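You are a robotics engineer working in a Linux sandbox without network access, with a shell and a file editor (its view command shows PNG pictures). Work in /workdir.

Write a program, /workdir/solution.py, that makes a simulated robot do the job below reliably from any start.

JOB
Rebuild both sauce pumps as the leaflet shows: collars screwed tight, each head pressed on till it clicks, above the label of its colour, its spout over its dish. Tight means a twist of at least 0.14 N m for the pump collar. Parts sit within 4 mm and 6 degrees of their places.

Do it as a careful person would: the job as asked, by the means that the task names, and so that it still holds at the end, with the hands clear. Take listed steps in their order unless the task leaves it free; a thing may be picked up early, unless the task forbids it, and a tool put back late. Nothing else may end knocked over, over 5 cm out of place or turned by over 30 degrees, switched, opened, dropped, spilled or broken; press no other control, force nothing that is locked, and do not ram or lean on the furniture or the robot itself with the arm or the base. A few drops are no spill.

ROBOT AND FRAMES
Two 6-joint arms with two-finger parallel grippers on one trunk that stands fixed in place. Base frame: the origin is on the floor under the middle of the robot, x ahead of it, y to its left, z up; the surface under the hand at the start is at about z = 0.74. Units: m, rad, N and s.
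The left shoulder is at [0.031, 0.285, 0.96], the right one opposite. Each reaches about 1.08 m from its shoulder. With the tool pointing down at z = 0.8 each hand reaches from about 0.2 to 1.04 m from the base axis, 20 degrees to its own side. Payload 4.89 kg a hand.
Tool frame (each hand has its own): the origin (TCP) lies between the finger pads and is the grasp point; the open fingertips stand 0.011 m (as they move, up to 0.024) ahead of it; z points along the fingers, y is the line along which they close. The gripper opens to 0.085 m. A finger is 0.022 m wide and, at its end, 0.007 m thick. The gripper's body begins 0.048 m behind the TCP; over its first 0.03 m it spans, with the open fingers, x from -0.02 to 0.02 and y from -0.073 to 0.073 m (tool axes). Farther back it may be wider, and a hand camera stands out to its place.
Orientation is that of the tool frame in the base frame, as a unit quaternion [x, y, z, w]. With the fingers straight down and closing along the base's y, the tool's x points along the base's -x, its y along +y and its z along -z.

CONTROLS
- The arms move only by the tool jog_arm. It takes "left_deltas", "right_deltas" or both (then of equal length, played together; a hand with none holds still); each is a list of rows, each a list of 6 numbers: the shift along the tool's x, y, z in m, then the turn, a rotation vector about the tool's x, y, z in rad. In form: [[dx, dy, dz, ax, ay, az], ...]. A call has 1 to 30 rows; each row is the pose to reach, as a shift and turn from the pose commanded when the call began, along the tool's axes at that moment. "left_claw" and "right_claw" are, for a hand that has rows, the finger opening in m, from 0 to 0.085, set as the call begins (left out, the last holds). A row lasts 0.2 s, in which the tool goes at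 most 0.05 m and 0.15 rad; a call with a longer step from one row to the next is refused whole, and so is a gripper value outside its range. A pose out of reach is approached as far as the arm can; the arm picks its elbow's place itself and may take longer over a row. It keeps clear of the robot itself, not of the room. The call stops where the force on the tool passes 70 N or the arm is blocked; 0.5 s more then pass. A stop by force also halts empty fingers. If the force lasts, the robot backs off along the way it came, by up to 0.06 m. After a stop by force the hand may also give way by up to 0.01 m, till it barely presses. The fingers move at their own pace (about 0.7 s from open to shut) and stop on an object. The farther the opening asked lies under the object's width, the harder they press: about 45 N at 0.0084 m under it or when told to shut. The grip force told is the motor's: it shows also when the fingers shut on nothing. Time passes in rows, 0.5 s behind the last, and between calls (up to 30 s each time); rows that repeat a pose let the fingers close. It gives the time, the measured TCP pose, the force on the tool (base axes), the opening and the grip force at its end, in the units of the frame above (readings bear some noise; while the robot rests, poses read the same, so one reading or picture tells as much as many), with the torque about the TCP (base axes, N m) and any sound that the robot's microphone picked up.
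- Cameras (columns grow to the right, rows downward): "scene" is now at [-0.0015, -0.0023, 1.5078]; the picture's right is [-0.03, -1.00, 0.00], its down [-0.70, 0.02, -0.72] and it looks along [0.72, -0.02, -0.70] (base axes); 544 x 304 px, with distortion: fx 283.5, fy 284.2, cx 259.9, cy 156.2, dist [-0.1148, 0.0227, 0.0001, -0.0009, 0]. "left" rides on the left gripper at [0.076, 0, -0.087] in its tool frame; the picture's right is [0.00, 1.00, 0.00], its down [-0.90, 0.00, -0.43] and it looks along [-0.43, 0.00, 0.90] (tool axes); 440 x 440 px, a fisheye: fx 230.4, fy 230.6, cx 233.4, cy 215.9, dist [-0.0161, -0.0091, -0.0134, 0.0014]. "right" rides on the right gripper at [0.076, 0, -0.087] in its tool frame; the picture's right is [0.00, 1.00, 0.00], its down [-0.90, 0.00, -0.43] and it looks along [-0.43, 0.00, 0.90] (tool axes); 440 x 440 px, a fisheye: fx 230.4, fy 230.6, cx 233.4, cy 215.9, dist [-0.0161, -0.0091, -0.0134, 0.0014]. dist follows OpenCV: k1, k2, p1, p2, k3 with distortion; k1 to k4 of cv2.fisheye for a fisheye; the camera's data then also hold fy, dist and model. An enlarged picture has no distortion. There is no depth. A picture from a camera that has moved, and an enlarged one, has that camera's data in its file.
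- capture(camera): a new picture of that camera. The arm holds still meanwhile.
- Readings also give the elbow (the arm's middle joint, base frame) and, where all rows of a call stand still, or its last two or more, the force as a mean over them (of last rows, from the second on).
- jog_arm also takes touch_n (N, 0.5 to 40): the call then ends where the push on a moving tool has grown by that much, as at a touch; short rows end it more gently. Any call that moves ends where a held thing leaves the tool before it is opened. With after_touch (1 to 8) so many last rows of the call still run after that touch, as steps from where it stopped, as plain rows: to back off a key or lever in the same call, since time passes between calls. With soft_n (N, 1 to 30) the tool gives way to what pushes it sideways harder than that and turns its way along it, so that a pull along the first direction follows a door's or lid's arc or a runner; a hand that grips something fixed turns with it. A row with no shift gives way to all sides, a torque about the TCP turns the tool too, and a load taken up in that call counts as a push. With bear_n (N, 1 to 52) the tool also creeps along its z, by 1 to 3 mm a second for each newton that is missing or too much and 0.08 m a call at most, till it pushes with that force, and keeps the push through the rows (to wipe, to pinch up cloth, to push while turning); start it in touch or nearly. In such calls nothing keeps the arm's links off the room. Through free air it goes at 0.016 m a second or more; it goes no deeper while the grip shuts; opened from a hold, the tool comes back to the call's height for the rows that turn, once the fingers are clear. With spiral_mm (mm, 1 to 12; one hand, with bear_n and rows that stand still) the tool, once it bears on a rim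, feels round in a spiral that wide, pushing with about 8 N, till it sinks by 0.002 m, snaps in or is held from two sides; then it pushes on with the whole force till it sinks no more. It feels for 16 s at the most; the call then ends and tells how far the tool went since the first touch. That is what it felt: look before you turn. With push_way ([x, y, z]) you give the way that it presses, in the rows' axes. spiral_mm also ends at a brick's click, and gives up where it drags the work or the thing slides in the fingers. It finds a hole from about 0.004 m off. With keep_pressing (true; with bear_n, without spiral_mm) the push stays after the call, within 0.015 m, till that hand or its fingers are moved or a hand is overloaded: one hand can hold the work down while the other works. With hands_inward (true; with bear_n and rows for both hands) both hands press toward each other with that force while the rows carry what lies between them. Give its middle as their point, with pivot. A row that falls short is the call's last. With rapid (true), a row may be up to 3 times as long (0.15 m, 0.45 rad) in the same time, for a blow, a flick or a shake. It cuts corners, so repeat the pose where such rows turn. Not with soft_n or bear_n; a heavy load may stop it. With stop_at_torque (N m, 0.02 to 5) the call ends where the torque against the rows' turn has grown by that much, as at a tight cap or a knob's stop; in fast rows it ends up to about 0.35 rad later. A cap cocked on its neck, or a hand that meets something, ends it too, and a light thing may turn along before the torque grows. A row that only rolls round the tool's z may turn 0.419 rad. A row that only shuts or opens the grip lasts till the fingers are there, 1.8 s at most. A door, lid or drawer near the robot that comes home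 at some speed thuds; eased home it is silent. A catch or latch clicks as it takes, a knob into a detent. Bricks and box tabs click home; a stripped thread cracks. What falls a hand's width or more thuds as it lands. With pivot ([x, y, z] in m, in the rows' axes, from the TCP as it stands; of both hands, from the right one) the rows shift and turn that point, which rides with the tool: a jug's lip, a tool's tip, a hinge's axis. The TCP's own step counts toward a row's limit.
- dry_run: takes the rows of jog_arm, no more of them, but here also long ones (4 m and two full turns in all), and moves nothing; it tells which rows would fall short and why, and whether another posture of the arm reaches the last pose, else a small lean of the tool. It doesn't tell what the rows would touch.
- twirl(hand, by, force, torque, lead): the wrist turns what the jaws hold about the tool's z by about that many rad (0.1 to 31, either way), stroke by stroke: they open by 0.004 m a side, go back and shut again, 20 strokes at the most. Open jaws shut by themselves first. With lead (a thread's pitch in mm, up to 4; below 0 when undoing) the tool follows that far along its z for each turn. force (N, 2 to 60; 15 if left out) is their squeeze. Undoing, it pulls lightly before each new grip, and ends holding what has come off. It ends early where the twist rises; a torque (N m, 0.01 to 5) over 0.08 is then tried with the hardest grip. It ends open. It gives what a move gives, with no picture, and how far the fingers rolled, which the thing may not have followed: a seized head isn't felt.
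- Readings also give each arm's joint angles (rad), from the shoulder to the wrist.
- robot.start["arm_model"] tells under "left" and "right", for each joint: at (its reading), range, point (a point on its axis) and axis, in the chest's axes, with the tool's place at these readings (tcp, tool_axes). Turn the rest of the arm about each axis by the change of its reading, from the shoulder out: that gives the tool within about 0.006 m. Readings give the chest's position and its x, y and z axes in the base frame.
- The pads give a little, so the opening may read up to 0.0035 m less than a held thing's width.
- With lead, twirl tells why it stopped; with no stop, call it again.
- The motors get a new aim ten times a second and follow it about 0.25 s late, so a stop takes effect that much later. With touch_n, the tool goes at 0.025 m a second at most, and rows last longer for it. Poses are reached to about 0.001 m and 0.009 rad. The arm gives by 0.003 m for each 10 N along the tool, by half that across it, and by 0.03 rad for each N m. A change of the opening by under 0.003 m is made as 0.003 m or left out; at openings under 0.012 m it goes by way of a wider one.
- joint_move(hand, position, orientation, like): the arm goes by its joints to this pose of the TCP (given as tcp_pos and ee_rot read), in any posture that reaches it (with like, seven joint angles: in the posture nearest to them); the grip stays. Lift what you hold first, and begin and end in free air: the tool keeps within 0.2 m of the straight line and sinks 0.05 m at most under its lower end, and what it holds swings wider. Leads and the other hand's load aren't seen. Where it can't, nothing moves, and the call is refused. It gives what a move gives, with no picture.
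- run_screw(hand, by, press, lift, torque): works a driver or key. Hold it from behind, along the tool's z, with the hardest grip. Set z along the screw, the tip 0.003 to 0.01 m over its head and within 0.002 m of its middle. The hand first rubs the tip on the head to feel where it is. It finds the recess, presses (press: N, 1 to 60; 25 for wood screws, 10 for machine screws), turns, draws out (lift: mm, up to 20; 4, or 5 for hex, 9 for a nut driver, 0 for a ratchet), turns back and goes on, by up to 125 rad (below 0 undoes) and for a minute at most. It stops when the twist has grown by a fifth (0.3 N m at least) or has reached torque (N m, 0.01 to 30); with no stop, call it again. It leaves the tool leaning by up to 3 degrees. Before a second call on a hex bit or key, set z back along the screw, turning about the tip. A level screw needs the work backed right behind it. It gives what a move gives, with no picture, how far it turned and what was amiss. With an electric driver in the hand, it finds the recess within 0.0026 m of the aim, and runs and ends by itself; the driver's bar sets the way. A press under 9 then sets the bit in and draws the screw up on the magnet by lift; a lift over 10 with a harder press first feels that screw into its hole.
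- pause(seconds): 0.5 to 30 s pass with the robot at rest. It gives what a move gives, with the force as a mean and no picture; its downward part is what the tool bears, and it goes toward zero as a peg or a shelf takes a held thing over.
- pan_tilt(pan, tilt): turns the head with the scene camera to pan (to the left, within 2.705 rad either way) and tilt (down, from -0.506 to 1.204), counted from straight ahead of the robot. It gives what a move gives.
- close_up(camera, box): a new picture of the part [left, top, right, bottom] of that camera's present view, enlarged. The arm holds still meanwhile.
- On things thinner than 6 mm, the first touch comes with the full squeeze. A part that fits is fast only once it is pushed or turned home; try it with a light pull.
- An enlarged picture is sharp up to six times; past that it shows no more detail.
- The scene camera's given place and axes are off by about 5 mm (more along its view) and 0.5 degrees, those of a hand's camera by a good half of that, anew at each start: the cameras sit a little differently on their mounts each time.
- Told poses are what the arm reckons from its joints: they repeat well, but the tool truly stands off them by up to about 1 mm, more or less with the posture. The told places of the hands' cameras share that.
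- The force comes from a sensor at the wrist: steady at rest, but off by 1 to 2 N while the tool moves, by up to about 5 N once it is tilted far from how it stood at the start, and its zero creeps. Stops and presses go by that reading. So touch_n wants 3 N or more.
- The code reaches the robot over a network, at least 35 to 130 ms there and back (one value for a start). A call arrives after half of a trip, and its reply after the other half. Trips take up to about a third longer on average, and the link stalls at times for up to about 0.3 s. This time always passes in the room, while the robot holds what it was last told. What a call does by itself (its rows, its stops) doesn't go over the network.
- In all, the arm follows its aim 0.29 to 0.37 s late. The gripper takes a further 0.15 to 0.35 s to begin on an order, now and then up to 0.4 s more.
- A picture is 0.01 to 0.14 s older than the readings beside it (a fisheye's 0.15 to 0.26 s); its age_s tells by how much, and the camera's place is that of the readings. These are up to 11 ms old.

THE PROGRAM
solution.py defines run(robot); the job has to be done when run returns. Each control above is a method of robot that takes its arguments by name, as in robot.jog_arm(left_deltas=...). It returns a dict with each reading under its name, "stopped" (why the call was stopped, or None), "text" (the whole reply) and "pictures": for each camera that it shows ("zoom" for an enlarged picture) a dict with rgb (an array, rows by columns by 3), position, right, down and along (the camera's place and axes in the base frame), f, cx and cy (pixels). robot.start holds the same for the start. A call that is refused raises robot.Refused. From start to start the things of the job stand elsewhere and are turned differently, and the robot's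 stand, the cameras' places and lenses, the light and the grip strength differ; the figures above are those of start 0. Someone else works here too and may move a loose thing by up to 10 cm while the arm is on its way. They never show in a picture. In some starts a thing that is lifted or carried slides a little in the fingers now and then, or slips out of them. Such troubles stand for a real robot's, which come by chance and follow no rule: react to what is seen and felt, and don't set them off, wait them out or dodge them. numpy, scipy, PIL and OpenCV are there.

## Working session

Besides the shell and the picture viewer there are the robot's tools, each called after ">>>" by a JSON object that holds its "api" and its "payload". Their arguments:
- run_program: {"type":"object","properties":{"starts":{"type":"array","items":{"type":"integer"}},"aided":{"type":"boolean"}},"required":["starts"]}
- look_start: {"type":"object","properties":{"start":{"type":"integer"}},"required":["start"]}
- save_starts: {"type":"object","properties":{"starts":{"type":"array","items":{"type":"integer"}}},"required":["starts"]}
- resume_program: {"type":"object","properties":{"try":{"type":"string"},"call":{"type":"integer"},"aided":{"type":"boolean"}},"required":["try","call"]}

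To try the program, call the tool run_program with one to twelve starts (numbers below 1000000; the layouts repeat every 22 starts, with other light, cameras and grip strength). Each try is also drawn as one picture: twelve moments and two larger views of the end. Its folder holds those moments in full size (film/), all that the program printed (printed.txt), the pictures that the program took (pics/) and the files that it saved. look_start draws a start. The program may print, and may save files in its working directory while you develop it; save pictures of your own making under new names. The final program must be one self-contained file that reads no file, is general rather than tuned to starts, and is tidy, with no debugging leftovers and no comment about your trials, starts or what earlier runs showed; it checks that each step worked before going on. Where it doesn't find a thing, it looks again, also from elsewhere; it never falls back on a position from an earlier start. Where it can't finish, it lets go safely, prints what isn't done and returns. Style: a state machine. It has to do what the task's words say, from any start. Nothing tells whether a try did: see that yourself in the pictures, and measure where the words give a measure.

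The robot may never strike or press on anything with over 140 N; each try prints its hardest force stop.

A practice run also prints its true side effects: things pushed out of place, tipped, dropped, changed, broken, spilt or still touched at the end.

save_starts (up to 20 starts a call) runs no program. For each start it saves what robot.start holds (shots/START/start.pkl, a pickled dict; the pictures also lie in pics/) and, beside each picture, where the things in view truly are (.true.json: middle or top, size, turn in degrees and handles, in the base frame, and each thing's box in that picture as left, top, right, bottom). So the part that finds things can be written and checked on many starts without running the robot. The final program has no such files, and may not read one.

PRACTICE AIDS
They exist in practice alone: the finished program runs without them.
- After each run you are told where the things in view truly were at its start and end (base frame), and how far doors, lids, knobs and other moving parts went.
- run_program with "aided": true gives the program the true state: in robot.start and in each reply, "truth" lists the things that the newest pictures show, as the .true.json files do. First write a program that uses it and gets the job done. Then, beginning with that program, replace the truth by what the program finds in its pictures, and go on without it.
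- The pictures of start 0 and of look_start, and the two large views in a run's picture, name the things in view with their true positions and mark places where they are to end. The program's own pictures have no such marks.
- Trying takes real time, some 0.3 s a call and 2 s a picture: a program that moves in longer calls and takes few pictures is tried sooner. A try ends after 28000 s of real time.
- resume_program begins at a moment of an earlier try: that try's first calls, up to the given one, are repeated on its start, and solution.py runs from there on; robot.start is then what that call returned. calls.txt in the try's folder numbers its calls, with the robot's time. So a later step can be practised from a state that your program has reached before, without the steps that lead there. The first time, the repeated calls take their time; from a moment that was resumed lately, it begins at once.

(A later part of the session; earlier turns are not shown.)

```bash
cd /workdir && cat src/g_plan.py
```

```text
# ---------------------------------------------------------------------------------------------
# How the parts are held and where they go
# ---------------------------------------------------------------------------------------------

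class Grip(NamedTuple):
    """A place to hold a thing, in millimetres: the point between the pads, the width there, how
    far the fingertips pass that point, and the directions that the hand may face. The pads close
    across the thing's axis, or else on its two ends."""
    point: tuple
    width: float
    bite: float
    spins: tuple = tuple(np.arange(24) * FULL / 24)
    cost: float = 0.0
    on_ends: bool = False


ACROSS_Y, ACROSS_X = (0.0, HALF), (QUARTER, -QUARTER)
FALLEN_ONLY = 1.0
HEAD_GRIPS = [Grip((0, 0, 38), 40, 7), Grip((0, 0, 41.5), 40, 5, cost=0.3), Grip((0, 0, 8), 22, 6, cost=FALLEN_ONLY),
              Grip((0, 0, 23), 46, 7, cost=FALLEN_ONLY, on_ends=True)]
GRIPS = {
    "stand": [Grip((0, y, 94), 20, 12, ACROSS_X) for y in (10, 36, 62)]
    + [Grip((x, y, 94), 9, 12, ACROSS_Y, 0.3) for x in (-56, -36, 36, 56) for y in (-26.5, 98.5)]
    + [Grip((x, y, 94), 10, 12, ACROSS_X, 0.3) for x in (-107, 107) for y in (15, 45)]
    + [Grip((x, 36, 119), 48, 6.5, ACROSS_Y) for x in (-56, 56)],
    "dish": [Grip((0, 0, 15), 52, 9), Grip((0, 0, 5), 48, 4, cost=FALLEN_ONLY)],
    "lid": [Grip((0, 0, 19.5), 48, 6.5, ACROSS_Y)]
    + [Grip((0, y, 19.5), 40, 6.5, ACROSS_X, 1.5) for y in (-21.5, 21.5)],
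    "barrel": [Grip((0, 0, 110), 30, 12), Grip((0, 0, 114), 30, 8, cost=0.15),
               Grip((0, 0, 60), 31, 10, cost=FALLEN_ONLY)],
    "ball": [Grip((0, 0, 8), 16, 5.5)],
    "spring": [Grip((0, 0, 41), 22.5, 9), Grip((0, 0, 25), 50, 6, cost=FALLEN_ONLY, on_ends=True)],
    "piston": [Grip((0, 0, 75), 12, 13), Grip((0, 0, 45), 12, 8, cost=0.6)],
    "collar": [Grip((0, 0, 10.5), 42, 7), Grip((0, 0, 5), 42, 4, cost=FALLEN_ONLY),
               Grip((0, 0, 8.7), 17.4, 8, cost=FALLEN_ONLY, on_ends=True)],
    "red head": HEAD_GRIPS,
    "cream head": HEAD_GRIPS,
}
FINGER_ROOM = 12 * MM
STAND_OFF = 0.05
RIM = 143 * MM
DISH_STEP, LID_STEP, COLLAR_STEP, HEAD_STEP = 2, 3, 8, 9
IN_BORE = ("ball", "spring")
LIFT = 0.035


class Grasp:
    """A tool pose in a thing's frame: a grip, turned about the thing's axis and pitched about the closing line."""

    def __init__(self, kind, grip, spin, pitch, bite, slide):
        self.kind, self.pitch, self.width = kind, pitch, grip.width * MM
        self.opening = self.width + FINGER_ROOM
        self.pivot = pose(np.multiply(grip.point, MM)) @ turn_z(spin)
        self.tool = (self.pivot @ turn_y(pitch) @ POINTING_DOWN @ turn_z(QUARTER * grip.on_ends)
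                     @ pose((slide * MM, 0, bite * MM - fingertips(self.width))))
        self.cost = grip.cost + 1.6 * abs(pitch) + 0.05 * abs(slide) + 0.1 * (grip.bite - bite)

    def fits(self):
        """Whether the fingers meet the thing with their pads alone."""
        skin = local(self.tool, self.kind.shape.skin)
        return (gripper(self.opening).gap(skin, 2 * MM) > 1.5 * MM
                and gripper(self.width + 2 * MM).gap(skin, 2 * MM) > 0.2 * MM)


@functools.lru_cache(maxsize=None)
def grasps(kind, upright):
    """The grasps for a thing that stands, or for one that does not; cheapest first."""
    pitches = ((0.17, 0.35, 0.52, 0.7, 0.87, 1.05) if upright
               else (0.35, 0.52, 0.7, 0.87, 1.05, 1.3, 1.57, 1.9, 2.2, 2.4, 2.6))
    grips = [grip for grip in GRIPS[kind.name] if grip.cost != FALLEN_ONLY or not upright]
    found = [Grasp(kind, grip, spin, sign * pitch, bite, slide) for grip in grips for spin in grip.spins
             for pitch in ((QUARTER,) if grip.on_ends else pitches) for sign in (1, -1)
             for bite, slide in ((grip.bite, 0), (grip.bite, 5), (grip.bite, -5), (4, 6), (4, -6))]
    found += [Grasp(kind, grip, spin, 0.0, grip.bite, 0) for grip in grips if not grip.on_ends for spin in grip.spins]
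    return sorted(found, key=lambda grasp: grasp.cost)


class Seat:
    """Where a part belongs on the stand; heights are given in millimetres over the table.

    The part comes in from above at the entry and rests at the height; one that is screwed or
    pressed on goes down further, to its home. The guide is the seat whose part shows the way
    in. Without one the stand does.
    """

    def __init__(self, step, name, side, y, entry, height, home=None, guide=None):
        self.step, self.kind, self.side, self.guide = step, KINDS[name], side, guide
        self.offset = pose(np.array([56 * side, y, height]) * MM)
        self.entry, self.height, self.home = (TABLE + level * MM for level in (entry, height, home or height))
        self.part, self.fastened, self.done = None, False, False

    def fastens(self):
        return self.home < self.height

    def __str__(self):
        return f"{self.kind.name} of the {'right' if self.side > 0 else 'left'} pump"


def pump_seats(side):
    """One pump's seats, numbered by the leaflet's steps. The head's colour waits for the label."""
    lid = Seat(LID_STEP, "lid", side, 36, 105, 98)
    barrel = Seat(4, "barrel", side, 36, 124, 21, guide=lid)
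    piston = Seat(7, "piston", side, 36, 143, 95, guide=barrel)
    return [Seat(DISH_STEP, "dish", side, -66.5, 105, 12), lid, barrel,
            Seat(5, "ball", side, 36, 143, 27, guide=barrel), Seat(6, "spring", side, 36, 143, 45, guide=barrel),
            piston, Seat(COLLAR_STEP, "collar", side, 36, 184, 138, 130, piston),
            Seat(HEAD_STEP, "cream head", side, 36, 184, 177.5, 170, piston)]


class World:
    """What is known of the table top and the things on it. Fallen kinds may be found any way up."""

    def __init__(self):
        self.things, self.doubted, self.fallen, self.top = [], [], set(), None
        self.seats = sorted(pump_seats(-1) + pump_seats(1), key=lambda seat: seat.step)

    @property
    def stand(self):
        return next(thing for thing in self.things if thing.kind.name == "stand")

    def waiting(self):
        """The seats of the leaflet's next step that are not done."""
        seats = [seat for seat in self.seats if not seat.done]
        return [seat for seat in seats if seat.step == seats[0].step]

    def seated(self):
        return [seat.part for seat in self.seats if seat.part]

    def loose(self):
        return [thing for thing in self.things
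                if thing.kind.name in GRIPS and thing not in [self.stand, *self.seated()]]

    def others(self, *without):
        return [thing for thing in self.things if thing not in without]

    def cloud(self, *without):
        return np.concatenate([thing.skin() for thing in self.others(*without)] + [np.zeros((0, 3))])

    def landings(self, seat):
        """Where a part may rest that falls at a seat: in it, or caught on the lid's tabs or the rod's tip."""
        at = self.stand.pose @ seat.offset
        landings = [at_height(at, height) for height in {seat.height, seat.home}]
        if seat.kind.name == "barrel":
            landings += [at @ lift(15 * MM) @ turn_z(angle) for angle in (0.26, 0.79, 1.31)]
        if seat.step == COLLAR_STEP:
            landings += [at @ turn @ pose((2.9 * MM, 0, 30.3 * MM)) @ turn_y(-1.13) for turn in headings(FULL / 12)]
        if seat.step == HEAD_STEP:
            landings.append(at @ pose((0, -1.7 * MM, 3 * MM)) @ turn_x(0.68))
        return landings

    def hints(self, kind):
        """Poses worth a look for a kind: where it was last, and the free seats that it may have dropped into."""
        seats = [seat for seat in self.waiting() if seat.kind is kind and not seat.part and kind.name not in IN_BORE]
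        return ([thing.pose for thing in self.loose() if thing.kind is kind]
                + [at for seat in seats for at in self.landings(seat)])

    def is_open(self, seat, part):
        """Whether no other loose thing lies in a part's way down into a seat."""
        solids = part.shape.solids.moved(self.stand.pose @ seat.offset)
        way = sum((solids.moved(lift(rise)) for rise in np.linspace(0, seat.entry - seat.height, 5)), NOTHING)
        return all(way.gap(other.skin(), MM) >= 0 for other in self.loose() if other is not part)

    def sits_in(self, part, seat):
        """Whether a part is in a seat, though perhaps not yet home."""
        axis, play = (seat.guide.part.pose, 6 * MM) if seat.guide else (self.stand.pose @ seat.offset, 4 * MM)
        return (length((part.pose - axis)[:2, 3]) < play and lean(part.pose) < (0.2 if seat.fastens() else 0.09)
                and part.pose[2, 3] < (seat.entry + 2 * MM if seat.fastens() else seat.height + 4.5 * MM))

    def doubt(self, *things):
        """Note things that were not as the search had them; if that happens again, they may lie any way up."""
        for thing in things:
            if any(other.kind is thing.kind for other in self.doubted):
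                self.fallen.add(thing.kind)
            self.doubted.append(copy.copy(thing))

    def trust(self, thing):
        """A credit for turning up as it was seen before, a debit for where it was sought in vain."""
        seen, doubted = (sum(other.kind is thing.kind and length(other.centre() - thing.centre()) < 0.008
                             and abs(lean(other.pose) - lean(thing.pose)) < 0.5 for other in others)
                         for others in (self.things, self.doubted))
        return -0.08 * doubted if doubted else 0.04 * seen

    def move_stand(self, at):
        change = at @ inverse(self.stand.pose)
        for thing in [self.stand, *self.seated()]:
            thing.pose = rigid(change @ thing.pose)


# ---------------------------------------------------------------------------------------------
# Planning
# ---------------------------------------------------------------------------------------------

class Plan(NamedTuple):
    """Take a thing from where it is to a goal pose: in a seat, or else on the table."""
    cost: float
    thing: Thing
    hand: str
    grasp: Grasp
    goal: np.ndarray
    seat: Seat = None


class Stroke(NamedTuple):
    """Push a thing along the table with the shut fingers, from one tool pose to another."""
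    hand: str
    start: np.ndarray
    end: np.ndarray


class Picker(NamedTuple):
    """The grasps on offer, cheapest first, and what each costs for a hand."""
    grasps: list
    cost: object


def backed(tool, distance=STAND_OFF):
    return tool @ lift(-distance)


def at_height(at, height):
    return lift(height - at[2, 3]) @ at


def distance(start, goal):
    """How far apart two poses are, with a turn counted by the arc at a finger's length."""
    return length(goal[:3, 3] - start[:3, 3]) + 0.1 * length(rotation_vector(inverse(start) @ goal))


def headings(period):
    return [turn_z(angle) for angle in np.arange(0, FULL - 0.01, period or FULL / 24)]


def let_go_height(seat, goal, tool, width):
    """The seat's height, unless the fingers have to stop above the barrel's rim."""
    if seat.guide is None or seat.guide.kind.name != "barrel":
        return seat.height
    return max(seat.height, TABLE + RIM + 2 * MM + goal[2, 3] - gripper(width).moved(tool).bottom())


class Planner:
    """Chooses grasps, places and routes that the arms can reach and that keep clear of things."""

    def __init__(self, world, arms):
        self.world, self.arms = world, arms
        self.failures = Counter()

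    def gap(self, hand, tool, body, cloud, limit):
        return (body.moved(tool) + self.arms[hand].links(tool)).gap(cloud, limit)

    def crowding(self, hand, tools, opening, cloud):
        """A cost for passing near things; infinite for touching them."""
        gap = 8 * MM
        for tool in tools:
            gap = min(gap, self.gap(hand, tool, gripper(opening) + CAMERA_BODY, cloud, gap))
            if gap < 1.4 * MM:
                return math.inf
        return 1.5 * (1 - gap / (8 * MM)) ** 2

    def stop_cost(self, hand, grasp, tool, floor, rise, cloud, flattest=0.4):
        """The cost of standing at a tool pose and of leaving it, both straight up and backwards."""
        if tool[2, 2] > -flattest:
            return math.inf
        cost = max(self.arms[hand].strain(at) for at in (tool, backed(tool), lift(rise) @ tool))
        headroom = (gripper(grasp.width) + CAMERA_BODY).moved(tool).bottom() - floor
        if cost == math.inf or headroom < MM or not grasp.fits:
            return math.inf
        cost += 0.5 * max(0.0, 0.8 + tool[2, 2]) + max(0.0, 2 - headroom / MM)
        tools = [tool, backed(tool, STAND_OFF / 2), backed(tool), lift(rise / 2) @ tool, lift(rise) @ tool]
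        return cost + self.crowding(hand, tools, grasp.opening, cloud)

    def picker(self, thing):
        """The ways to take hold of a thing where it is."""
        floor = thing.solids().bottom()
        cloud = self.world.cloud(thing)
        cloud = cloud[cloud[:, 2] > floor + 2 * MM]
        around = solids_of(self.world.others(thing), thing.centre(), 0.15)

        @functools.lru_cache(maxsize=None)
        def cost(hand, grasp):
            tool = thing.pose @ grasp.tool
            total = self.stop_cost(hand, grasp, tool, floor, LIFT, cloud)
            if total < math.inf:
                total += 2 * around.hide((backed(tool) @ CAMERA)[:3, 3], thing.skin()[::25] + 3 * MM * UP).mean()
            return grasp.cost + total + 0.5 * self.failures[hand, grasp]
        return Picker(grasps(thing.kind, is_upright(thing.pose)), cost)

    def carry(self, thing, picker, goals, seat=None, steepest=math.pi, bound=math.inf):
        """The cheapest way to take a thing to one of the goal poses."""
        riders = self.world.seated() if thing is self.world.stand else []
        cloud, known, best = self.world.cloud(thing, *riders), {}, None
        for grasp in picker.grasps:
            if grasp.cost + 0.2 >= bound:
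                break
            for hand in HANDS if abs(grasp.pitch) <= steepest else ():
                for goal in goals if picker.cost(hand, grasp) + 0.1 < bound else ():
                    tool = goal @ grasp.tool
                    key = hand, (np.round(tool, 4) + 0.0).tobytes()
                    if key not in known:
                        drop = let_go_height(seat, goal, tool, grasp.width) - goal[2, 3] if seat else 0.0
                        rise = seat.entry + 0.012 - goal[2, 3] - drop if seat else LIFT
                        known[key] = self.stop_cost(hand, grasp, lift(drop) @ tool, TABLE, rise, cloud)
                    if picker.cost(hand, grasp) + known[key] < bound:
                        bound = picker.cost(hand, grasp) + known[key]
                        best = Plan(bound, thing, hand, grasp, goal, seat)
        return best

    def to_seat(self, part, picker, seat, bound=math.inf):
        """Take a part straight to a seat. One that gets fastened has to stand first, so that it is held true."""
        if not self.world.is_open(seat, part) or seat.fastens() and lean(part.pose) > 0.25:
< truncated lines 311-348 >
...leads_on(plan, seats)):
                    return plan
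        return None

    def turn_over(self, part, picker, cloud, spots):
        """Lay a part that is upside down on its side, or else bring it so far round that it tips on to its foot."""
        picks = sorted(((picker.cost(hand, grasp), hand, grasp) for grasp in picker.grasps for hand in HANDS),
                       key=lambda pick: pick[0])
        tilt, best = next((lean(rest) for rest, _ in part.kind.rests if 1 < lean(rest) < 2), 0.95), None
        for spot in spots:
            for (cost, hand, grasp), turn in itertools.product(picks[:150], headings(ROUND)[::2]):
                goal = pose((*spot, 0)) @ turn @ turn_y(-math.copysign(tilt, grasp.pitch)) @ inverse(grasp.pivot)
                foot = part.shape.solids.moved(goal).bottom()
                body = (gripper(grasp.opening) + CAMERA_BODY).moved(goal @ grasp.tool)
                fall = max(0.0, foot + 8 * MM - body.bottom())
                goal, cost = lift(TABLE + fall - foot) @ goal, cost + 50 * fall
                if cost < (best.cost if best else math.inf) and part.shape.solids.moved(goal).gap(cloud, 0.02) >= 0.02:
                    cost += self.stop_cost(hand, grasp, goal @ grasp.tool, TABLE, LIFT, cloud, flattest=0.05)
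                    if cost < (best.cost if best else math.inf):
                        best = Plan(cost, part, hand, grasp, goal)
            if best:
                return best
        return None

    def leads_on(self, plan, seats):
        """Whether a part could go on towards one of the seats from a plan's goal."""
        part, before = plan.thing, plan.thing.pose
        part.pose = plan.goal
        picker = self.picker(part)
        onward = (any(self.to_seat(part, picker, seat, 3.0) for seat in seats)
                  or not is_upright(part.pose) and self.to_table(part, picker, seats=seats, may_lie=False))
        part.pose = before
        return bool(onward)

    def covers(self, part):
        """The loose things that hang over a part."""
        lifted = [part.solids().moved(lift(height)).grown(-MM) for height in (0.01, 0.025, 0.04)]
        return [other for other in self.world.loose() if other is not part
                and min(solids.gap(other.skin(), MM) for solids in lifted) < 0]

    def clear_away(self, parts, keep_clear):
        for part in parts:
            plan = None if self.covers(part) else self.to_table(part, self.picker(part), keep_clear)
            if plan:
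                return plan
        covering = [other for part in parts for other in self.covers(part) if other not in parts]
        return self.clear_away(covering + parts, keep_clear) if covering else None

    def next_move(self, seats):
        """The best move towards filling one of the seats: direct, by way of the table, or clearing the way.

        A part that is caught high on the stand comes first.
        """
        parts = [part for part in self.world.loose() if any(seat.kind is part.kind for seat in seats)]
        parts = [part for part in parts if part.solids().bottom() > TABLE + 0.03] or parts
        for part in parts:
            if part.kind.name == "spring" and part.pose[:3, 2] @ unit(part.centre() * (1, 1, 0)) > 0.3:
                part.pose = part.pose @ turned_about(part.kind.centre, turn_y(HALF))
        pickers = {part: self.picker(part) for part in parts if not self.covers(part)}
        best = None
        for (part, picker), seat in itertools.product(pickers.items(), seats):
            if seat.kind is part.kind:
                best = self.to_seat(part, picker, seat, best.cost if best else 4.0) or best
        for part, picker in pickers.items():
            best = best or self.to_table(part, picker, seats=[seat for seat in seats if seat.kind is part.kind])
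        for part in parts:
            near = [other for other in self.world.loose() if other is not part
                    and part.solids().gap(other.skin(), 0.1) < 0.1]
            near.sort(key=lambda other: (other not in self.covers(part), part.solids().gap(other.skin(), 0.1)))
            around = [part.skin() + (dx, dy, 0) for dx in (-0.04, 0.04) for dy in (-0.04, 0.04)]
            best = best or self.clear_away(near, around)
        return best

    def stroke(self, part, shift, cloud):
        """The steepest way for shut fingers to push a part along by a shift."""
        body, solids, skin, way = gripper(0.0) + CAMERA_BODY, part.solids(), part.skin(), unit(shift)
        height = solids.bottom() + 3 * MM
        behind = (*part.centre()[:2], height + 5 * MM) - np.outer(np.arange(0, 0.1, 0.002), way)
        contact = behind[np.flatnonzero(solids.distance(behind) < 6 * MM).max(initial=0)]
        turns = headings(FULL / 12)
        for tilt, bearing, roll in itertools.product((0.0, 0.3, 0.55, 0.8, 1.0), turns, turns):
            start = pose(contact - (0.016 + 0.03 * tilt) * way) @ bearing @ turn_y(tilt) @ roll @ POINTING_DOWN
            start = backed(start, fingertips(0.0))
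            start = lift(height - body.moved(start).bottom()) @ start
            descent = [backed(start, back) for back in (STAND_OFF, STAND_OFF / 2, 0.0)]
            sweep = [pose(shift * share) @ start for share in np.linspace(0.2, 1, 5)]
            for hand in HANDS:
                if (self.is_clear(hand, descent + sweep + [backed(sweep[-1])], body, cloud, 2 * MM)
                        and self.is_clear(hand, descent, body, skin, 3 * MM)):
                    return Stroke(hand, start, sweep[-1])
        return None

    def shove(self, part):
        """A push that brings a part which cannot be gripped further into the open."""
        solids, centre, cloud = part.solids(), part.centre(), self.world.cloud(part)
        cloud = cloud[cloud[:, 2] > solids.bottom() + 3 * MM]
        tall = cKDTree(cloud[cloud[:, 2] > TABLE + 0.06, :2])
        room = solids.gap(cloud, 4 * MM) - 3 * MM

        def cost(point):
            return (10 * max(0.0, 0.1 - tall.query(point[:2])[0]) + 4 * max(0.0, point[0] - 0.8)
                    + 15 * max(0.0, 0.09 - inset(self.world.top, point)))

        shifts = [turn[:3, 0] * span for turn in headings(ROUND) for span in (0.05, 0.09, 0.13)]
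        for shift in sorted(shifts, key=lambda shift: cost(centre + shift) + 2 * length(shift)):
            if (solids.bottom() < TABLE + 0.02 and cost(centre + shift) < cost(centre) + 0.1
                    and all(solids.gap(cloud - shift * share, 4 * MM) > room for share in np.linspace(0.15, 1, 7))):
                stroke = self.stroke(part, shift, cloud)
                if stroke:
                    return stroke
        return None

    def fastening(self, seat):
        """The easiest grasp on a part that sits in its seat; a collar is taken from straight above."""
        picker = self.picker(seat.part)
        plans = [Plan(picker.cost(hand, grasp), seat.part, hand, grasp, seat.part.pose, seat)
                 for grasp in picker.grasps if abs(grasp.pitch) <= 0.55 * (seat.step == HEAD_STEP) for hand in HANDS]
        return min((plan for plan in plans if plan.cost < math.inf), key=lambda plan: plan.cost, default=None)

    def viewpoint(self, hand, eye, target):
        """The easiest tool pose that brings a hand's camera to the eye and the target into its view."""
        cloud, best = self.world.cloud(), None
        facing = pose(eye) @ between(-UP, target - eye) @ POINTING_DOWN
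        for spin, ahead in itertools.product(np.arange(24) * FULL / 24, (0.0, 0.2, 0.4)):
            tool = facing @ turn_z(spin) @ turn_x(-ahead) @ inverse(hand.mount)
            turn = length(rotation_vector(inverse(hand.tool) @ tool))
            cost = hand.arm.strain(tool) + 2 * (1 + tool[2, 2]) + 0.1 * turn
            if cost < (best[0] if best else math.inf) and self.is_clear(hand.name, [tool], hand.body(), cloud, 0.012):
                best = cost, tool

    def works_at(self, stand, elbow=0.36):
        """Whether some hand can point straight down at each dish and pump of a stand."""
        stops = [(side * 56 * MM, y * MM, z * MM) for side in (1, -1) for y, z in ((-66.5, 145), (36, 232))]
        return all(any(arm.strain(pose(point) @ POINTING_DOWN, elbow) < math.inf for arm in self.arms.values())
                   for point in place(stand, stops))

    def stand_move(self, away_from=None):
        """The shortest slide that brings the stand within reach, and away from a part that lies too close to it.

        Parts in its way are moved first. Once the lids cover its walls, it is pulled by the tabs of one.
        """
        world, stand, loose = self.world, self.world.stand, self.world.loose()
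        block = box((-112, 112), (-103, 103), (0, 105)).moved(stand.pose)
        fixed = world.cloud(stand, *loose, *world.seated())
        shifts = [np.array([x, y, 0.0]) for x in np.arange(-0.24, 0.06, 0.01) for y in np.arange(-0.2, 0.201, 0.01)]
        if away_from:
            skin = away_from.skin()
            room = block.gap(skin, 0.2) + 0.06
            shifts = [shift for shift in shifts if block.gap(skin - shift, room) >= room]
        shifts = [shift for shift in shifts
                  if inset(world.top, stand.pose[:3, 3] + shift) > 0.105
                  and self.works_at(pose(shift) @ stand.pose, 0.41)]
        options = []
        for shift in sorted(shifts, key=length)[:160:2]:
            swept = sum((block.moved(pose(shift * share)) for share in (0.2, 0.4, 0.6, 0.8, 1)), NOTHING)
            if swept.gap(fixed, 0.01) >= block.gap(fixed, 0.01):
                blockers = [part for part in loose if swept.gap(part.skin(), 0.012) < block.gap(part.skin(), 0.012)]
                options.append((length(shift) + 0.03 * len(blockers), shift, swept, blockers))
        picker, covered = self.picker(stand), any(part.kind.name == "lid" for part in world.seated())
        for _, shift, swept, blockers in sorted(options, key=lambda option: option[0])[:12]:
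            def pull_cost(hand, grasp):
                off_centre = place(stand.pose, grasp.pivot[:3, 3] - (0, 0.02, 0)) - stand.pose[:3, 3]
                lever = np.cross(off_centre, unit(shift))[2]
                return picker.cost(hand, grasp) + 15 * abs(lever) if (grasp.width > 0.04) == covered else math.inf
            plan = (self.clear_away(blockers, [swept.grown(0.02).skin(0.015)]) if blockers
                    else self.carry(stand, Picker(picker.grasps, pull_cost), [pose(shift) @ stand.pose], steepest=0.9))
            if plan:
                return plan
        return None

    def is_clear(self, hand, path, body, cloud, margin):
        return (all(self.arms[hand].strain(tool, 0.2) < math.inf for tool in path)
                and all(self.gap(hand, tool, body, cloud, margin) >= margin
                        and body.moved(tool).bottom() > TABLE + margin
                        for tool in path))

    def slack(self, hand, tool, body, cloud):
        """The margin that can be asked for on the way to or from a tight place."""
        return min(4 * MM, self.gap(hand, tool, body, cloud, 5 * MM) - MM, body.moved(tool).bottom() - TABLE - MM)

    def is_passable(self, hand, start, corners, goal, body, cloud, margin):
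        """Whether the way through the corners keeps the margin, and its first and last leg what they can of it."""
        line = self.arms[hand].line
        across = corners[:1] + [tool for leg in zip(corners, corners[1:]) for tool in line(*leg, 0.03)]
        ends = (start, line(start, corners[0], 0.015)), (goal, line(corners[-1], goal, 0.015)[:-1])
        return (self.is_clear(hand, across, body, cloud, margin)
                and all(self.is_clear(hand, leg, body, cloud, self.slack(hand, end, body, cloud)) for end, leg in ends))

    def route(self, hand, start, goal, body, cloud):
        """Corners of a way to the goal: straight if that is free, else up, across and down."""
        arm = self.arms[hand]
        slack = min(self.slack(hand, end, body, cloud) for end in (start, goal))
        margin = min(0.018, slack + 0.08 * max(0.0, distance(start, goal) - 0.03))
        if self.is_clear(hand, arm.line(start, goal, 0.02), body, cloud, margin):
            return [goal]
        vias = itertools.product(np.arange(0, 0.3, 0.03), (0, 0.04, 0.09, 0.16))
        for rise, pull in sorted(vias, key=lambda via: via[0] + 2 * via[1]):
            corners = []
            for end in (start, goal):
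                inward = unit((arm.base - end[:3, 3]) * (1, 1, 0))
                corner = at_height(end, max(start[2, 3], goal[2, 3]) + rise)
                corners.append(pose(inward * pull) @ corner if arm.solve(corner)[2] < 0.8 else corner)
            if self.is_passable(hand, start, corners, goal, body, cloud, 0.018):
                return corners + [goal]
        return None

    def lift_off(self, hand, tool, body, cloud):
        """Where to lift a load to: out of what it sits in, and inward if it is near the table's edge."""
        point, top = tool[:3, 3], self.world.top
        inward = unit(np.array([inset(top, point + step) - inset(top, point - step) for step in 0.05 * np.eye(3)]))
        slanted = pose(LIFT * UP + inward * np.clip(0.1 - inset(top, point), 0, 0.045)) @ tool
        if self.is_clear(hand, self.arms[hand].line(tool, slanted, 0.012), body, cloud, 4 * MM):
            return slanted
        lifted = [lift(height) @ tool for height in np.arange(LIFT, 0.15, 0.02)]
        return next((at for at in lifted if self.is_clear(hand, [at], body, cloud, 2 * MM)), lifted[0])

    def low_route(self, hand, start, goal, body, cloud):
        """A way for a load that keeps it low and away from the table's edge, so that a slip does little harm."""
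        straight = [start] + self.arms[hand].line(start, goal, 0.028)
        aside = np.cross(UP, unit((goal - start)[:3, 3] * (1, 1, 0)))
        best, least = None, math.inf
        for detour in (0.0, 0.05, -0.05, 0.1, -0.1, 0.16, -0.16):
            way = [pose(aside * detour * math.sin(angle)) @ tool
                   for tool, angle in zip(straight, np.linspace(0, math.pi, len(straight)))]
            way = [lift(TABLE + LIFT - body.moved(tool).bottom()) @ tool for tool in way]
            rises = [next((rise for rise in np.linspace(0, 0.54, 14) ** 2
                           if self.is_clear(hand, [lift(rise) @ tool], body, cloud, 0.022)), 1.0) for tool in way]
            rises = grey_closing(maximum_filter1d(rises, 3), 5)
            way = [lift(rise) @ tool for rise, tool in zip(rises, way)]
            points = np.array([tool[:3, 3] for tool in way])
            exposure = 1 + 4 * np.clip(1 - np.array([inset(self.world.top, point) for point in points]) / 0.15, 0, 2)
            risk = ((LIFT + rises) * exposure)[1:] @ (length(np.diff(points, axis=0)) + 0.005)
            if risk < least and self.is_passable(hand, start, way, goal, body, cloud, 8 * MM):
                best, least = way + [goal], risk
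        return best
```

```bash
cd /workdir && ls runs/028_start21 && grep -v "^  *fit\|^fit" runs/028_start21/log.txt | cut -c1-170 | head -220
```

```text
calls.txt
film
film.png
fits.pkl
log.txt
pics
printed.txt
solution.py
CALIBRATE 0s (real 0) 
SURVEY 3s (real 9) 
  found: red head [974 -261 757] 0.56 FALSE | true: 
CHOOSE 16s (real 48) 
APPROACH 16s (real 49) dish left pitch 0 at [723 82 740] -> None [635 130 740] cost 0.01
      #35 32s jog_a l n1 {'left_claw': 0.064} [870.9 619.8 1064.9] F [-0.6 0.6 0.3] T [-0.11 -0.08 -0.03] w64.3/0  
      #36 36s jog_a r n18  [449.8 -620.4 1117.6] F [0.0 0.0 -0.2] T [0.02 0.00 0.00] w85.3/0  
      #37 40s jog_a l n16  [722.4 80.9 816.7] F [-0.4 0.5 0.0] T [-0.08 -0.05 0.01] w64.3/0  
GRIP 40s (real 62) 
      #39 43s jog_a l n9 {'touch_n': 6.0} [722.5 82.0 766.5] F [0.3 0.2 -0.1] T [-0.03 0.05 0.02] w64.3/0  
      #40 45s jog_a l n1 {'left_claw': 0.042} [722.5 81.9 766.8] F [0.3 0.6 0.1] T [-0.08 0.05 0.01] w51.3/48  
      #41 46s jog_a l n3  [721.7 82.0 801.4] F [-0.5 -0.2 -0.8] T [0.02 -0.06 0.01] w51.3/48  
CARRY 46s (real 67) 
AIM 46s (real 67) 
      #42 49s jog_a l n10  [635.0 130.2 788.2] F [0.1 0.4 0.1] T [-0.06 0.01 0.01] w51.3/48  
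INSERT 49s (real 70) 
      #44 52s jog_a l n6 {'touch_n': 6.0} [635.4 130.1 766.8] F [0.6 0.1 0.7] T [-0.03 0.06 0.00] w51.3/48 stopped in row 6 (left hand): the force on the tool changed  
RELEASE 52s (real 72) 
      #45 53s jog_a l n1 {'left_claw': 0.064} [635.3 130.1 766.8] F [0.5 0.4 0.1] T [-0.06 0.07 0.02] w64.3/0  
      #46 54s jog_a l n4  [635.7 130.0 816.9] F [0.0 0.1 0.0] T [-0.02 0.00 0.01] w64.3/0  
INSPECT 54s (real 74) 
CHOOSE 54s (real 75) 
APPROACH 54s (real 76) ball left pitch 0 at [742 147 740] -> None [770 -65 740] cost 0.01
      #48 57s jog_a l n1 {'left_claw': 0.028} [635.7 130.0 816.8] F [0.0 0.1 -0.1] T [-0.02 0.00 0.00] w28.6/0  
      #49 58s jog_a l n5  [741.7 147.6 816.2] F [-0.3 0.4 -0.1] T [-0.07 -0.04 0.02] w28.6/0  
GRIP 58s (real 79) 
      #51 62s jog_a l n9 {'touch_n': 6.0} [740.5 150.6 765.6] F [0.4 0.2 0.4] T [-0.03 0.05 0.02] w28.6/0  
      #52 63s jog_a l n1 {'left_claw': 0.006} [740.5 150.6 765.7] F [0.4 0.0 0.6] T [0.00 0.05 0.01] w16.0/41  
      #53 64s jog_a l n3  [740.2 150.4 801.0] F [-0.1 -0.3 0.0] T [0.04 -0.01 0.00] w16.0/41  
CARRY 64s (real 84) 
AIM 64s (real 84) 
      #54 68s jog_a l n14  [770.1 -65.3 788.4] F [0.4 0.5 0.3] T [-0.08 0.05 0.01] w16.0/41  
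INSERT 68s (real 88) 
      #56 70s jog_a l n6 {'touch_n': 6.0} [769.6 -64.7 765.7] F [-0.5 0.5 4.6] T [0.03 0.09 0.01] w16.0/41  
RELEASE 70s (real 90) 
      #57 72s jog_a l n1 {'left_claw': 0.028} [769.6 -64.8 765.7] F [0.3 -0.3 -0.1] T [0.04 0.04 0.01] w28.6/0  
      #58 74s jog_a l n4  [769.5 -64.7 813.0] F [0.3 0.0 -0.4] T [-0.01 0.05 0.01] w28.6/0  
INSPECT 74s (real 92) 
CHOOSE 74s (real 93) 
APPROACH 74s (real 94) stand left pitch -10 at [903 139 740] -> None [843 169 740] cost 0.32
      #60 78s jog_a l n13  [901.9 139.2 896.4] F [0.3 0.1 -0.4] T [-0.03 0.02 -0.01] w28.6/0  
      #61 79s jog_a l n1 {'left_claw': 0.032} [901.9 139.1 896.4] F [0.2 0.3 -0.5] T [-0.07 0.01 -0.01] w32.3/0  
GRIP 79s (real 98) 
      #63 82s jog_a l n8 {'touch_n': 6.0} [911.2 138.5 846.4] F [-0.1 0.1 0.7] T [-0.02 -0.01 0.02] w32.3/0  
      #64 84s jog_a l n1 {'left_claw': 0.01} [911.1 138.3 846.4] F [0.2 -0.8 0.2] T [-0.01 0.27 -0.02] w20.1/45  
SLIDE 84s (real 101) 
      #65 87s jog_a l n11  [846.8 169.9 841.0] F [6.1 -3.9 -3.3] T [-0.25 -0.02 -0.14] w20.1/45  
      #66 88s jog_a l n1 {'left_claw': 0.032} [846.8 169.9 841.0] F [-0.4 0.2 0.4] T [-0.02 -0.05 -0.01] w31.6/0  
      #67 90s jog_a l n4  [837.6 172.0 895.6] F [-0.4 0.5 -0.6] T [-0.08 -0.07 0.00] w31.6/0  
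      #68 91s jog_a l n3  [838.8 171.3 890.4] F [0.5 0.1 0.1] T [-0.03 0.08 0.00] w31.6/0  
SURVEY 91s (real 107) 
  found: red head [974 -263 756] 0.59 FALSE | true: 
CHOOSE 111s (real 152) 
APPROACH 111s (real 152) stand left pitch 0 at [850 169 740] -> None [840 169 740] cost 0.03
      #95 128s jog_a r n19  [450.1 -620.3 1119.8] F [-0.1 -0.3 -0.2] T [0.06 -0.02 0.00] w85.3/0  
      #96 132s jog_a l n15  [862.0 166.3 896.1] F [0.0 -0.2 0.5] T [0.03 0.00 0.01] w31.6/0  
GRIP 132s (real 165) 
      #98 135s jog_a l n9 {'touch_n': 6.0} [859.4 167.9 846.1] F [0.1 0.3 0.2] T [-0.04 0.03 0.01] w31.6/0  
      #99 136s jog_a l n1 {'left_claw': 0.01} [859.4 167.7 846.1] F [-0.6 -1.2 1.0] T [-0.02 0.19 0.09] w20.1/49  
SLIDE 136s (real 168) 
      #100 137s jog_a l n3  [848.4 169.0 845.4] F [10.4 -0.9 -0.2] T [-0.03 -0.26 0.06] w20.1/48  
      #101 139s jog_a l n1 {'left_claw': 0.032} [848.3 169.0 845.4] F [0.1 -0.1 -0.2] T [0.02 0.01 0.02] w31.6/0  
      #102 141s jog_a l n4  [844.9 168.1 896.3] F [-0.1 0.3 0.4] T [-0.04 -0.01 0.02] w31.6/0  
SURVEY 141s (real 171) 
  found: red head [974 -260 757] 0.63 FALSE | true: 
CHOOSE 159s (real 207) 
READ_LABELS 159s (real 207) 
      #128 175s jog_a r n18  [450.9 -621.3 1120.5] F [-0.7 -0.2 -0.3] T [0.02 -0.10 -0.01] w85.3/0  
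      #129 178s jog_a l n13  [762.4 188.2 1000.3] F [0.2 0.5 0.0] T [-0.08 0.03 0.00] w31.6/0  
CHOOSE 178s (real 218) 
APPROACH 178s (real 220) dish left pitch -10 at [636 131 739] -> dish of the left pump [784 236 752] cost 0.46
      #131 182s jog_a l n8  [625.2 131.9 815.1] F [0.1 0.6 0.7] T [-0.10 0.02 0.00] w31.6/0  
      #132 184s jog_a l n1 {'left_claw': 0.064} [625.1 131.0 814.9] F [0.1 0.5 0.3] T [-0.07 0.01 0.00] w64.9/0  
GRIP 184s (real 223) 
      #134 187s jog_a l n9 {'touch_n': 6.0} [633.5 130.8 765.9] F [0.2 0.1 0.2] T [-0.02 0.04 0.00] w64.9/0  
      #135 188s jog_a l n1 {'left_claw': 0.042} [633.4 130.8 766.2] F [0.2 0.0 1.0] T [-0.03 0.02 0.00] w52.0/43  
      #136 190s jog_a l n4  [672.6 130.3 801.4] F [-0.4 0.1 -0.4] T [-0.03 -0.08 -0.01] w52.0/42  
CARRY 190s (real 227) 
      #137 195s jog_a l n18  [813.0 206.5 922.2] F [-0.3 0.4 0.3] T [-0.07 -0.04 -0.01] w52.0/42  
AIM 195s (real 233) 
      #139 196s jog_a l n4  [781.1 235.2 883.6] F [-0.2 0.6 0.5] T [-0.10 -0.03 -0.01] w52.0/42  
INSERT 196s (real 235) 
      #141 202s jog_a l n14 {'touch_n': 6.0} [781.6 236.1 779.6] F [0.0 0.0 1.1] T [-0.03 -0.02 0.03] w52.0/42 stopped in row 14 (left hand): the force on the tool change
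RELEASE 202s (real 240) 
      #142 203s jog_a l n1 {'left_claw': 0.064} [781.6 236.1 779.6] F [-0.3 0.0 0.8] T [-0.02 -0.03 0.02] w64.3/0  
      #143 205s jog_a l n4  [772.6 235.6 828.5] F [-0.1 0.7 -0.6] T [-0.11 -0.03 -0.01] w64.3/0  
INSPECT 205s (real 242) 
CHOOSE 205s (real 242) 
APPROACH 205s (real 243) dish right pitch -10 at [615 233 739] -> dish of the right pump [765 126 752] cost 0.45
      #145 207s jog_a r n1 {'right_claw': 0.064} [451.0 -621.3 1120.6] F [-0.1 -0.1 0.2] T [0.02 -0.01 0.01] w64.3/0  
      #146 211s jog_a l n16  [450.1 619.9 1119.2] F [0.1 -0.3 0.0] T [0.04 0.01 0.00] w64.3/0  
      #147 216s jog_a r n23  [605.8 227.5 815.0] F [-0.1 -0.6 -0.1] T [0.09 -0.02 -0.01] w64.3/0  
GRIP 216s (real 250) 
      #149 219s jog_a r n8 {'touch_n': 6.0} [613.0 230.9 765.7] F [-0.3 -1.0 0.4] T [0.14 -0.03 0.01] w64.3/0  
      #150 221s jog_a r n1 {'right_claw': 0.042} [613.0 230.9 766.0] F [-0.5 -1.2 0.4] T [0.17 -0.05 0.01] w50.7/49  
      #151 223s jog_a r n4  [657.8 230.8 801.1] F [-0.5 -0.9 0.1] T [0.12 -0.06 0.00] w50.7/48  
CARRY 223s (real 255) 
      #152 226s jog_a r n13  [822.0 124.6 893.9] F [-0.6 -1.6 0.1] T [0.24 -0.07 0.03] w50.7/48  
AIM 226s (real 259) 
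      #154 228s jog_a r n4  [763.2 125.5 884.2] F [-0.1 -1.0 -0.6] T [0.16 -0.02 0.01] w50.7/48  
INSERT 228s (real 262) 
      #156 234s jog_a r n13 {'touch_n': 6.0} [764.4 126.7 780.1] F [-0.6 -1.0 0.7] T [0.11 -0.04 0.03] w50.7/48 stopped in row 13 (right hand): the force on the tool chan
RELEASE 234s (real 266) 
      #157 235s jog_a r n1 {'right_claw': 0.064} [764.4 126.7 780.0] F [-0.4 -1.0 0.0] T [0.13 -0.05 0.03] w63.9/0  
      #158 236s jog_a r n4  [755.8 125.9 828.9] F [-0.6 -1.3 -0.8] T [0.20 -0.09 0.02] w63.9/0  
INSPECT 236s (real 268) 
CHOOSE 236s (real 269) 
APPROACH 236s (real 269) lid left pitch 0 at [733 380 741] -> lid of the left pump [885 220 838] cost 0.10
      #160 238s jog_a l n1 {'left_claw': 0.06} [450.0 620.2 1119.1] F [0.3 0.3 0.1] T [-0.04 0.05 0.01] w60.5/0  
      #161 243s jog_a r n22  [450.0 -620.0 1120.2] F [-0.2 -0.2 -0.8] T [0.04 -0.01 -0.01] w63.9/0  
      #162 247s jog_a l n17  [732.6 379.9 825.6] F [0.2 0.4 0.7] T [-0.06 0.04 0.02] w60.5/0  
GRIP 247s (real 275) 
      #164 250s jog_a l n8 {'touch_n': 6.0} [732.9 379.1 774.7] F [0.3 0.6 0.6] T [-0.08 0.05 0.03] w60.5/0  
      #165 251s jog_a l n1 {'left_claw': 0.038} [732.8 379.1 774.8] F [-0.2 0.9 1.0] T [-0.12 0.01 0.03] w47.9/44  
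      #166 252s jog_a l n3  [732.6 379.0 809.2] F [0.4 0.1 -1.5] T [-0.01 0.05 0.02] w47.9/43  
CARRY 252s (real 279) 
      #167 257s jog_a l n16  [854.9 249.1 901.6] F [-0.3 0.5 -0.8] T [-0.07 -0.04 0.02] w47.9/44  
AIM 257s (real 285) 
      #169 259s jog_a l n3  [883.5 219.7 891.5] F [-0.1 0.8 -0.9] T [-0.12 -0.02 0.01] w47.9/44  
INSERT 259s (real 287) 
      #171 261s jog_a l n6 {'touch_n': 6.0} [884.8 219.9 872.2] F [-0.5 0.2 1.0] T [-0.03 -0.11 0.01] w47.9/43 stopped in row 6 (left hand): the force on the tool changed
RELEASE 261s (real 290) 
      #172 262s jog_a l n1 {'left_claw': 0.06} [884.8 219.9 872.3] F [-0.3 0.3 1.0] T [-0.05 -0.04 0.02] w60.5/0  
      #173 264s jog_a l n4  [884.7 219.9 922.6] F [-0.1 1.0 0.0] T [-0.15 -0.02 0.01] w60.5/0  
INSPECT 264s (real 292) 
CHOOSE 264s (real 292) 
APPROACH 264s (real 293) lid left pitch -20 at [892 -79 740] -> lid of the right pump [866 109 838] cost 1.20
      #175 268s jog_a l n18  [874.4 -81.6 821.7] F [0.2 0.4 0.3] T [-0.09 0.02 -0.02] w60.5/0  
GRIP 268s (real 296) 
      #177 272s jog_a l n9 {'touch_n': 6.0} [891.0 -79.1 776.0] F [-0.1 0.4 0.7] T [-0.09 0.01 -0.02] w60.5/0  
      #178 273s jog_a l n1 {'left_claw': 0.038} [891.0 -79.1 776.1] F [-0.5 0.0 0.7] T [0.01 -0.07 -0.01] w47.9/44  
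      #179 274s jog_a l n3  [891.2 -79.0 810.7] F [-0.8 0.3 -1.4] T [-0.07 -0.12 -0.03] w47.9/44  
CARRY 274s (real 300) 
      #180 284s jog_a l n26  [806.2 109.7 902.7] F [0.7 1.2 -2.0] T [-0.15 0.12 0.00] w47.9/44  
AIM 284s (real 313) 
      #182 286s jog_a l n4  [865.9 109.0 892.0] F [0.0 1.0 -1.4] T [-0.09 0.01 0.03] w47.9/44  
INSERT 286s (real 316) 
      #184 288s jog_a l n6 {'touch_n': 6.0} [866.7 109.7 873.6] F [1.1 1.0 0.0] T [-0.23 0.04 0.01] w47.9/45 stopped in row 6 (left hand): the force on the tool changed  
RELEASE 288s (real 318) 
      #185 290s jog_a l n1 {'left_claw': 0.06} [866.6 109.6 873.5] F [0.9 0.7 0.5] T [-0.04 0.13 0.00] w60.5/0  
      #186 291s jog_a l n4  [869.9 126.5 920.0] F [0.9 0.1 -0.2] T [-0.01 0.14 -0.02] w60.5/0  
INSPECT 291s (real 321) 
CHOOSE 291s (real 322) 
APPROACH 291s (real 322) barrel left pitch 0 at [739 491 748] -> barrel of the left pump [885 219 761] cost 0.21
      #188 293s jog_a l n1 {'left_claw': 0.041999999999999996} [869.9 126.4 920.0] F [0.9 0.3 -0.3] T [-0.03 0.14 -0.02] w42.5/0  
      #189 298s jog_a l n21  [739.8 490.3 920.1] F [0.5 -0.1 0.4] T [0.01 0.07 0.00] w42.5/0  
GRIP 298s (real 327) 
      #191 301s jog_a l n8 {'touch_n': 6.0} [739.9 491.2 870.3] F [0.2 1.0 1.1] T [-0.13 0.04 0.01] w42.5/0  
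      #192 303s jog_a l n1 {'left_claw': 0.019999999999999997} [739.9 491.1 870.4] F [0.0 0.8 1.2] T [-0.14 -0.02 0.01] w29.6/40  
      #193 304s jog_a l n3  [739.7 491.3 905.2] F [0.9 -0.2 -0.1] T [0.01 0.13 0.02] w29.6/40  
CARRY 304s (real 331) 
      #194 310s jog_a l n22  [915.2 278.6 1007.2] F [0.3 0.1 0.2] T [-0.02 0.04 0.01] w29.6/41  
AIM 310s (real 338) 
      #196 311s jog_a l n4  [884.9 220.6 997.2] F [0.7 0.9 -0.3] T [-0.12 0.11 0.01] w29.6/40  
INSERT 311s (real 340) 
      #198 317s jog_a l n15 {'touch_n': 6.0} [885.3 220.5 883.2] F [0.5 0.1 1.8] T [-0.01 0.09 0.02] w29.6/40 stopped in row 15 (left hand): the force on the tool changed
RELEASE 317s (real 346) 
      #199 319s jog_a l n1 {'left_claw': 0.041999999999999996} [885.3 220.5 883.2] F [0.4 0.4 1.1] T [-0.04 0.07 0.02] w42.5/0  
      #200 320s jog_a l n4  [885.5 220.1 933.7] F [0.5 1.3 -0.1] T [-0.18 0.07 0.01] w42.5/0  
INSPECT 320s (real 348) 
CHOOSE 320s (real 349) 
APPROACH 320s (real 349) barrel left pitch -10 at [627 -260 739] -> barrel of the right pump [866 109 761] cost 0.37
      #202 324s jog_a l n15  [630.2 -249.7 909.7] F [-0.1 1.3 0.7] T [-0.14 -0.03 0.03] w42.5/0  
GRIP 324s (real 352) 
      #204 328s jog_a l n8 {'touch_n': 6.0} [627.8 -257.9 862.2] F [0.3 0.8 0.8] T [-0.08 0.04 0.03] w42.5/0  
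      #205 329s jog_a l n1 {'left_claw': 0.019999999999999997} [627.9 -257.9 862.4] F [0.4 0.7 1.0] T [-0.06 0.02 0.03] w29.6/44  
      #206 330s jog_a l n4  [671.6 -258.3 896.9] F [-0.3 1.0 -0.1] T [-0.11 -0.04 0.04] w29.6/44  
CARRY 330s (real 356) 
      #207 338s jog_a l n27  [894.7 79.8 1007.1] F [-0.1 0.5 -0.1] T [-0.08 -0.02 -0.01] w29.6/44  
AIM 338s (real 368) 
      #209 340s jog_a l n3  [865.3 109.2 997.6] F [-0.4 0.4 -0.2] T [-0.06 -0.05 0.00] w29.6/43  
INSERT 340s (real 370) 
      #211 346s jog_a l n15 {'touch_n': 6.0} [864.9 109.4 883.0] F [-0.2 0.6 0.7] T [-0.07 0.00 0.00] w29.6/43 stopped in row 15 (left hand): the force on the tool change
RELEASE 346s (real 378) 
      #212 347s jog_a l n1 {'left_claw': 0.041999999999999996} [865.0 109.4 883.0] F [0.0 0.7 0.5] T [-0.10 0.01 0.00] w42.5/0  
      #213 349s jog_a l n4  [856.8 110.6 932.7] F [0.2 0.3 -0.3] T [-0.04 0.02 -0.01] w42.5/0  
INSPECT 349s (real 380) 
CHOOSE 349s (real 381) 
APPROACH 349s (real 386) ball left pitch 0 at [768 -67 739] -> ball of the left pump [885 219 767] cost 0.79
      #215 354s jog_a l n1 {'left_claw': 0.028} [856.9 110.6 932.6] F [0.3 0.3 -0.3] T [-0.05 0.04 -0.02] w28.6/0  
      #216 357s jog_a l n13  [768.8 -66.7 815.4] F [-0.1 0.4 0.9] T [-0.07 -0.02 0.03] w28.6/0  
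GRIP 357s (real 391) 
      #218 360s jog_a l n9 {'touch_n': 6.0} [770.3 -65.3 765.1] F [0.5 0.9 0.5] T [-0.12 0.06 0.02] w28.6/0  
      #219 362s jog_a l n1 {'left_claw': 0.006} [770.3 -65.3 765.2] F [0.4 0.8 0.7] T [-0.12 0.06 0.02] w15.6/40  
      #220 363s jog_a l n3  [770.3 -64.8 800.2] F [0.2 0.9 0.7] T [-0.13 0.03 0.01] w15.6/41  
CARRY 363s (real 394) 
      #221 373s jog_a l n24  [913.7 219.3 932.4] F [0.0 1.2 0.3] T [-0.17 0.01 0.00] w15.6/41  
AIM 373s (real 409) 
      #223 374s jog_a l n3  [885.9 219.9 921.1] F [0.3 0.8 0.7] T [-0.11 0.04 0.02] w15.6/40  
INSERT 374s (real 411) 
      #225 376s jog_a l n5 {'touch_n': 6.0} [885.8 220.7 909.7] F [0.4 1.8 1.3] T [-0.25 0.04 0.02] w15.6/40  
RELEASE 376s (real 413) 
      #226 378s jog_a l n1 {'left_claw': 0.028} [885.9 220.7 909.7] F [0.5 1.7 1.6] T [-0.24 0.05 0.02] w28.6/0  ['heard: thud']
      #227 379s jog_a l n4  [886.0 220.7 959.6] F [0.1 0.2 0.4] T [-0.02 0.01 0.02] w28.6/0  
INSPECT 379s (real 415) 
      #228 383s jog_a l n15  [884.7 291.3 925.4] F [0.5 0.4 0.7] T [-0.04 0.06 0.02] w28.6/0  
CHOOSE 383s (real 418) 
APPROACH 383s (real 420) ball right pitch -20 at [779 -302 739] -> ball of the right pump [866 109 767] cost 2.05
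      #230 386s jog_a r n1 {'right_claw': 0.028} [450.4 -619.7 1120.1] F [0.3 -0.5 -0.6] T [0.08 0.04 0.00] w27.9/0  
      #231 390s jog_a l n16  [450.2 621.8 1119.4] F [0.4 0.8 -0.2] T [-0.10 0.06 0.01] w28.6/0  
      #232 394s jog_a r n15  [761.0 -302.2 815.0] F [-1.2 -1.7 0.8] T [0.24 -0.12 0.05] w27.9/0  
GRIP 394s (real 427) 
      #234 397s jog_a r n9 {'touch_n': 6.0} [780.2 -305.3 768.3] F [-0.3 -1.2 0.3] T [0.18 -0.02 0.04] w27.9/0  
      #235 398s jog_a r n1 {'right_claw': 0.006} [780.2 -305.2 768.3] F [-0.6 -1.3 0.1] T [0.19 -0.08 0.05] w16.0/37  
      #236 400s jog_a r n3  [780.1 -305.1 803.3] F [-0.2 -1.4 -0.5] T [0.20 -0.03 0.05] w16.0/37  
CARRY 400s (real 431) 
      #237 408s jog_a r n27  [894.7 78.1 934.9] F [0.0 -1.4 0.5] T [0.18 0.02 0.04] w16.0/38  
AIM 408s (real 441) 
      #239 409s jog_a r n3  [866.5 107.5 924.4] F [-0.2 -1.1 0.2] T [0.15 0.00 0.01] w16.0/38  
INSERT 409s (real 443) 
      #241 411s jog_a r n4 {'touch_n': 6.0} [866.5 107.4 911.5] F [0.1 -1.4 0.6] T [0.18 0.05 0.05] w16.0/37  
RELEASE 411s (real 445) 
      #242 412s jog_a r n1 {'right_claw': 0.028} [866.5 107.4 911.6] F [0.1 -1.5 0.6] T [0.19 0.05 0.05] w27.9/0  
      #243 413s jog_a r n4  [852.4 98.1 958.7] F [0.2 -1.5 0.1] T [0.20 0.03 0.05] w27.9/0  
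INSPECT 413s (real 447) 
      #244 419s jog_a r n23  [844.3 60.4 910.4] F [0.0 -0.8 0.3] T [0.11 0.02 -0.01] w27.9/0  
CHOOSE 419s (real 451) 
APPROACH 419s (real 453) spring left pitch -10 at [917 373 740] -> spring of the right pump [866 109 785] cost 0.43
      #246 425s jog_a r n21  [451.6 -620.8 1120.2] F [-0.5 -0.7 -1.1] T [0.10 -0.07 0.01] w27.9/0  
      #247 429s jog_a l n16  [907.0 373.2 845.7] F [0.5 0.8 0.0] T [-0.12 0.07 -0.01] w28.6/0  
```

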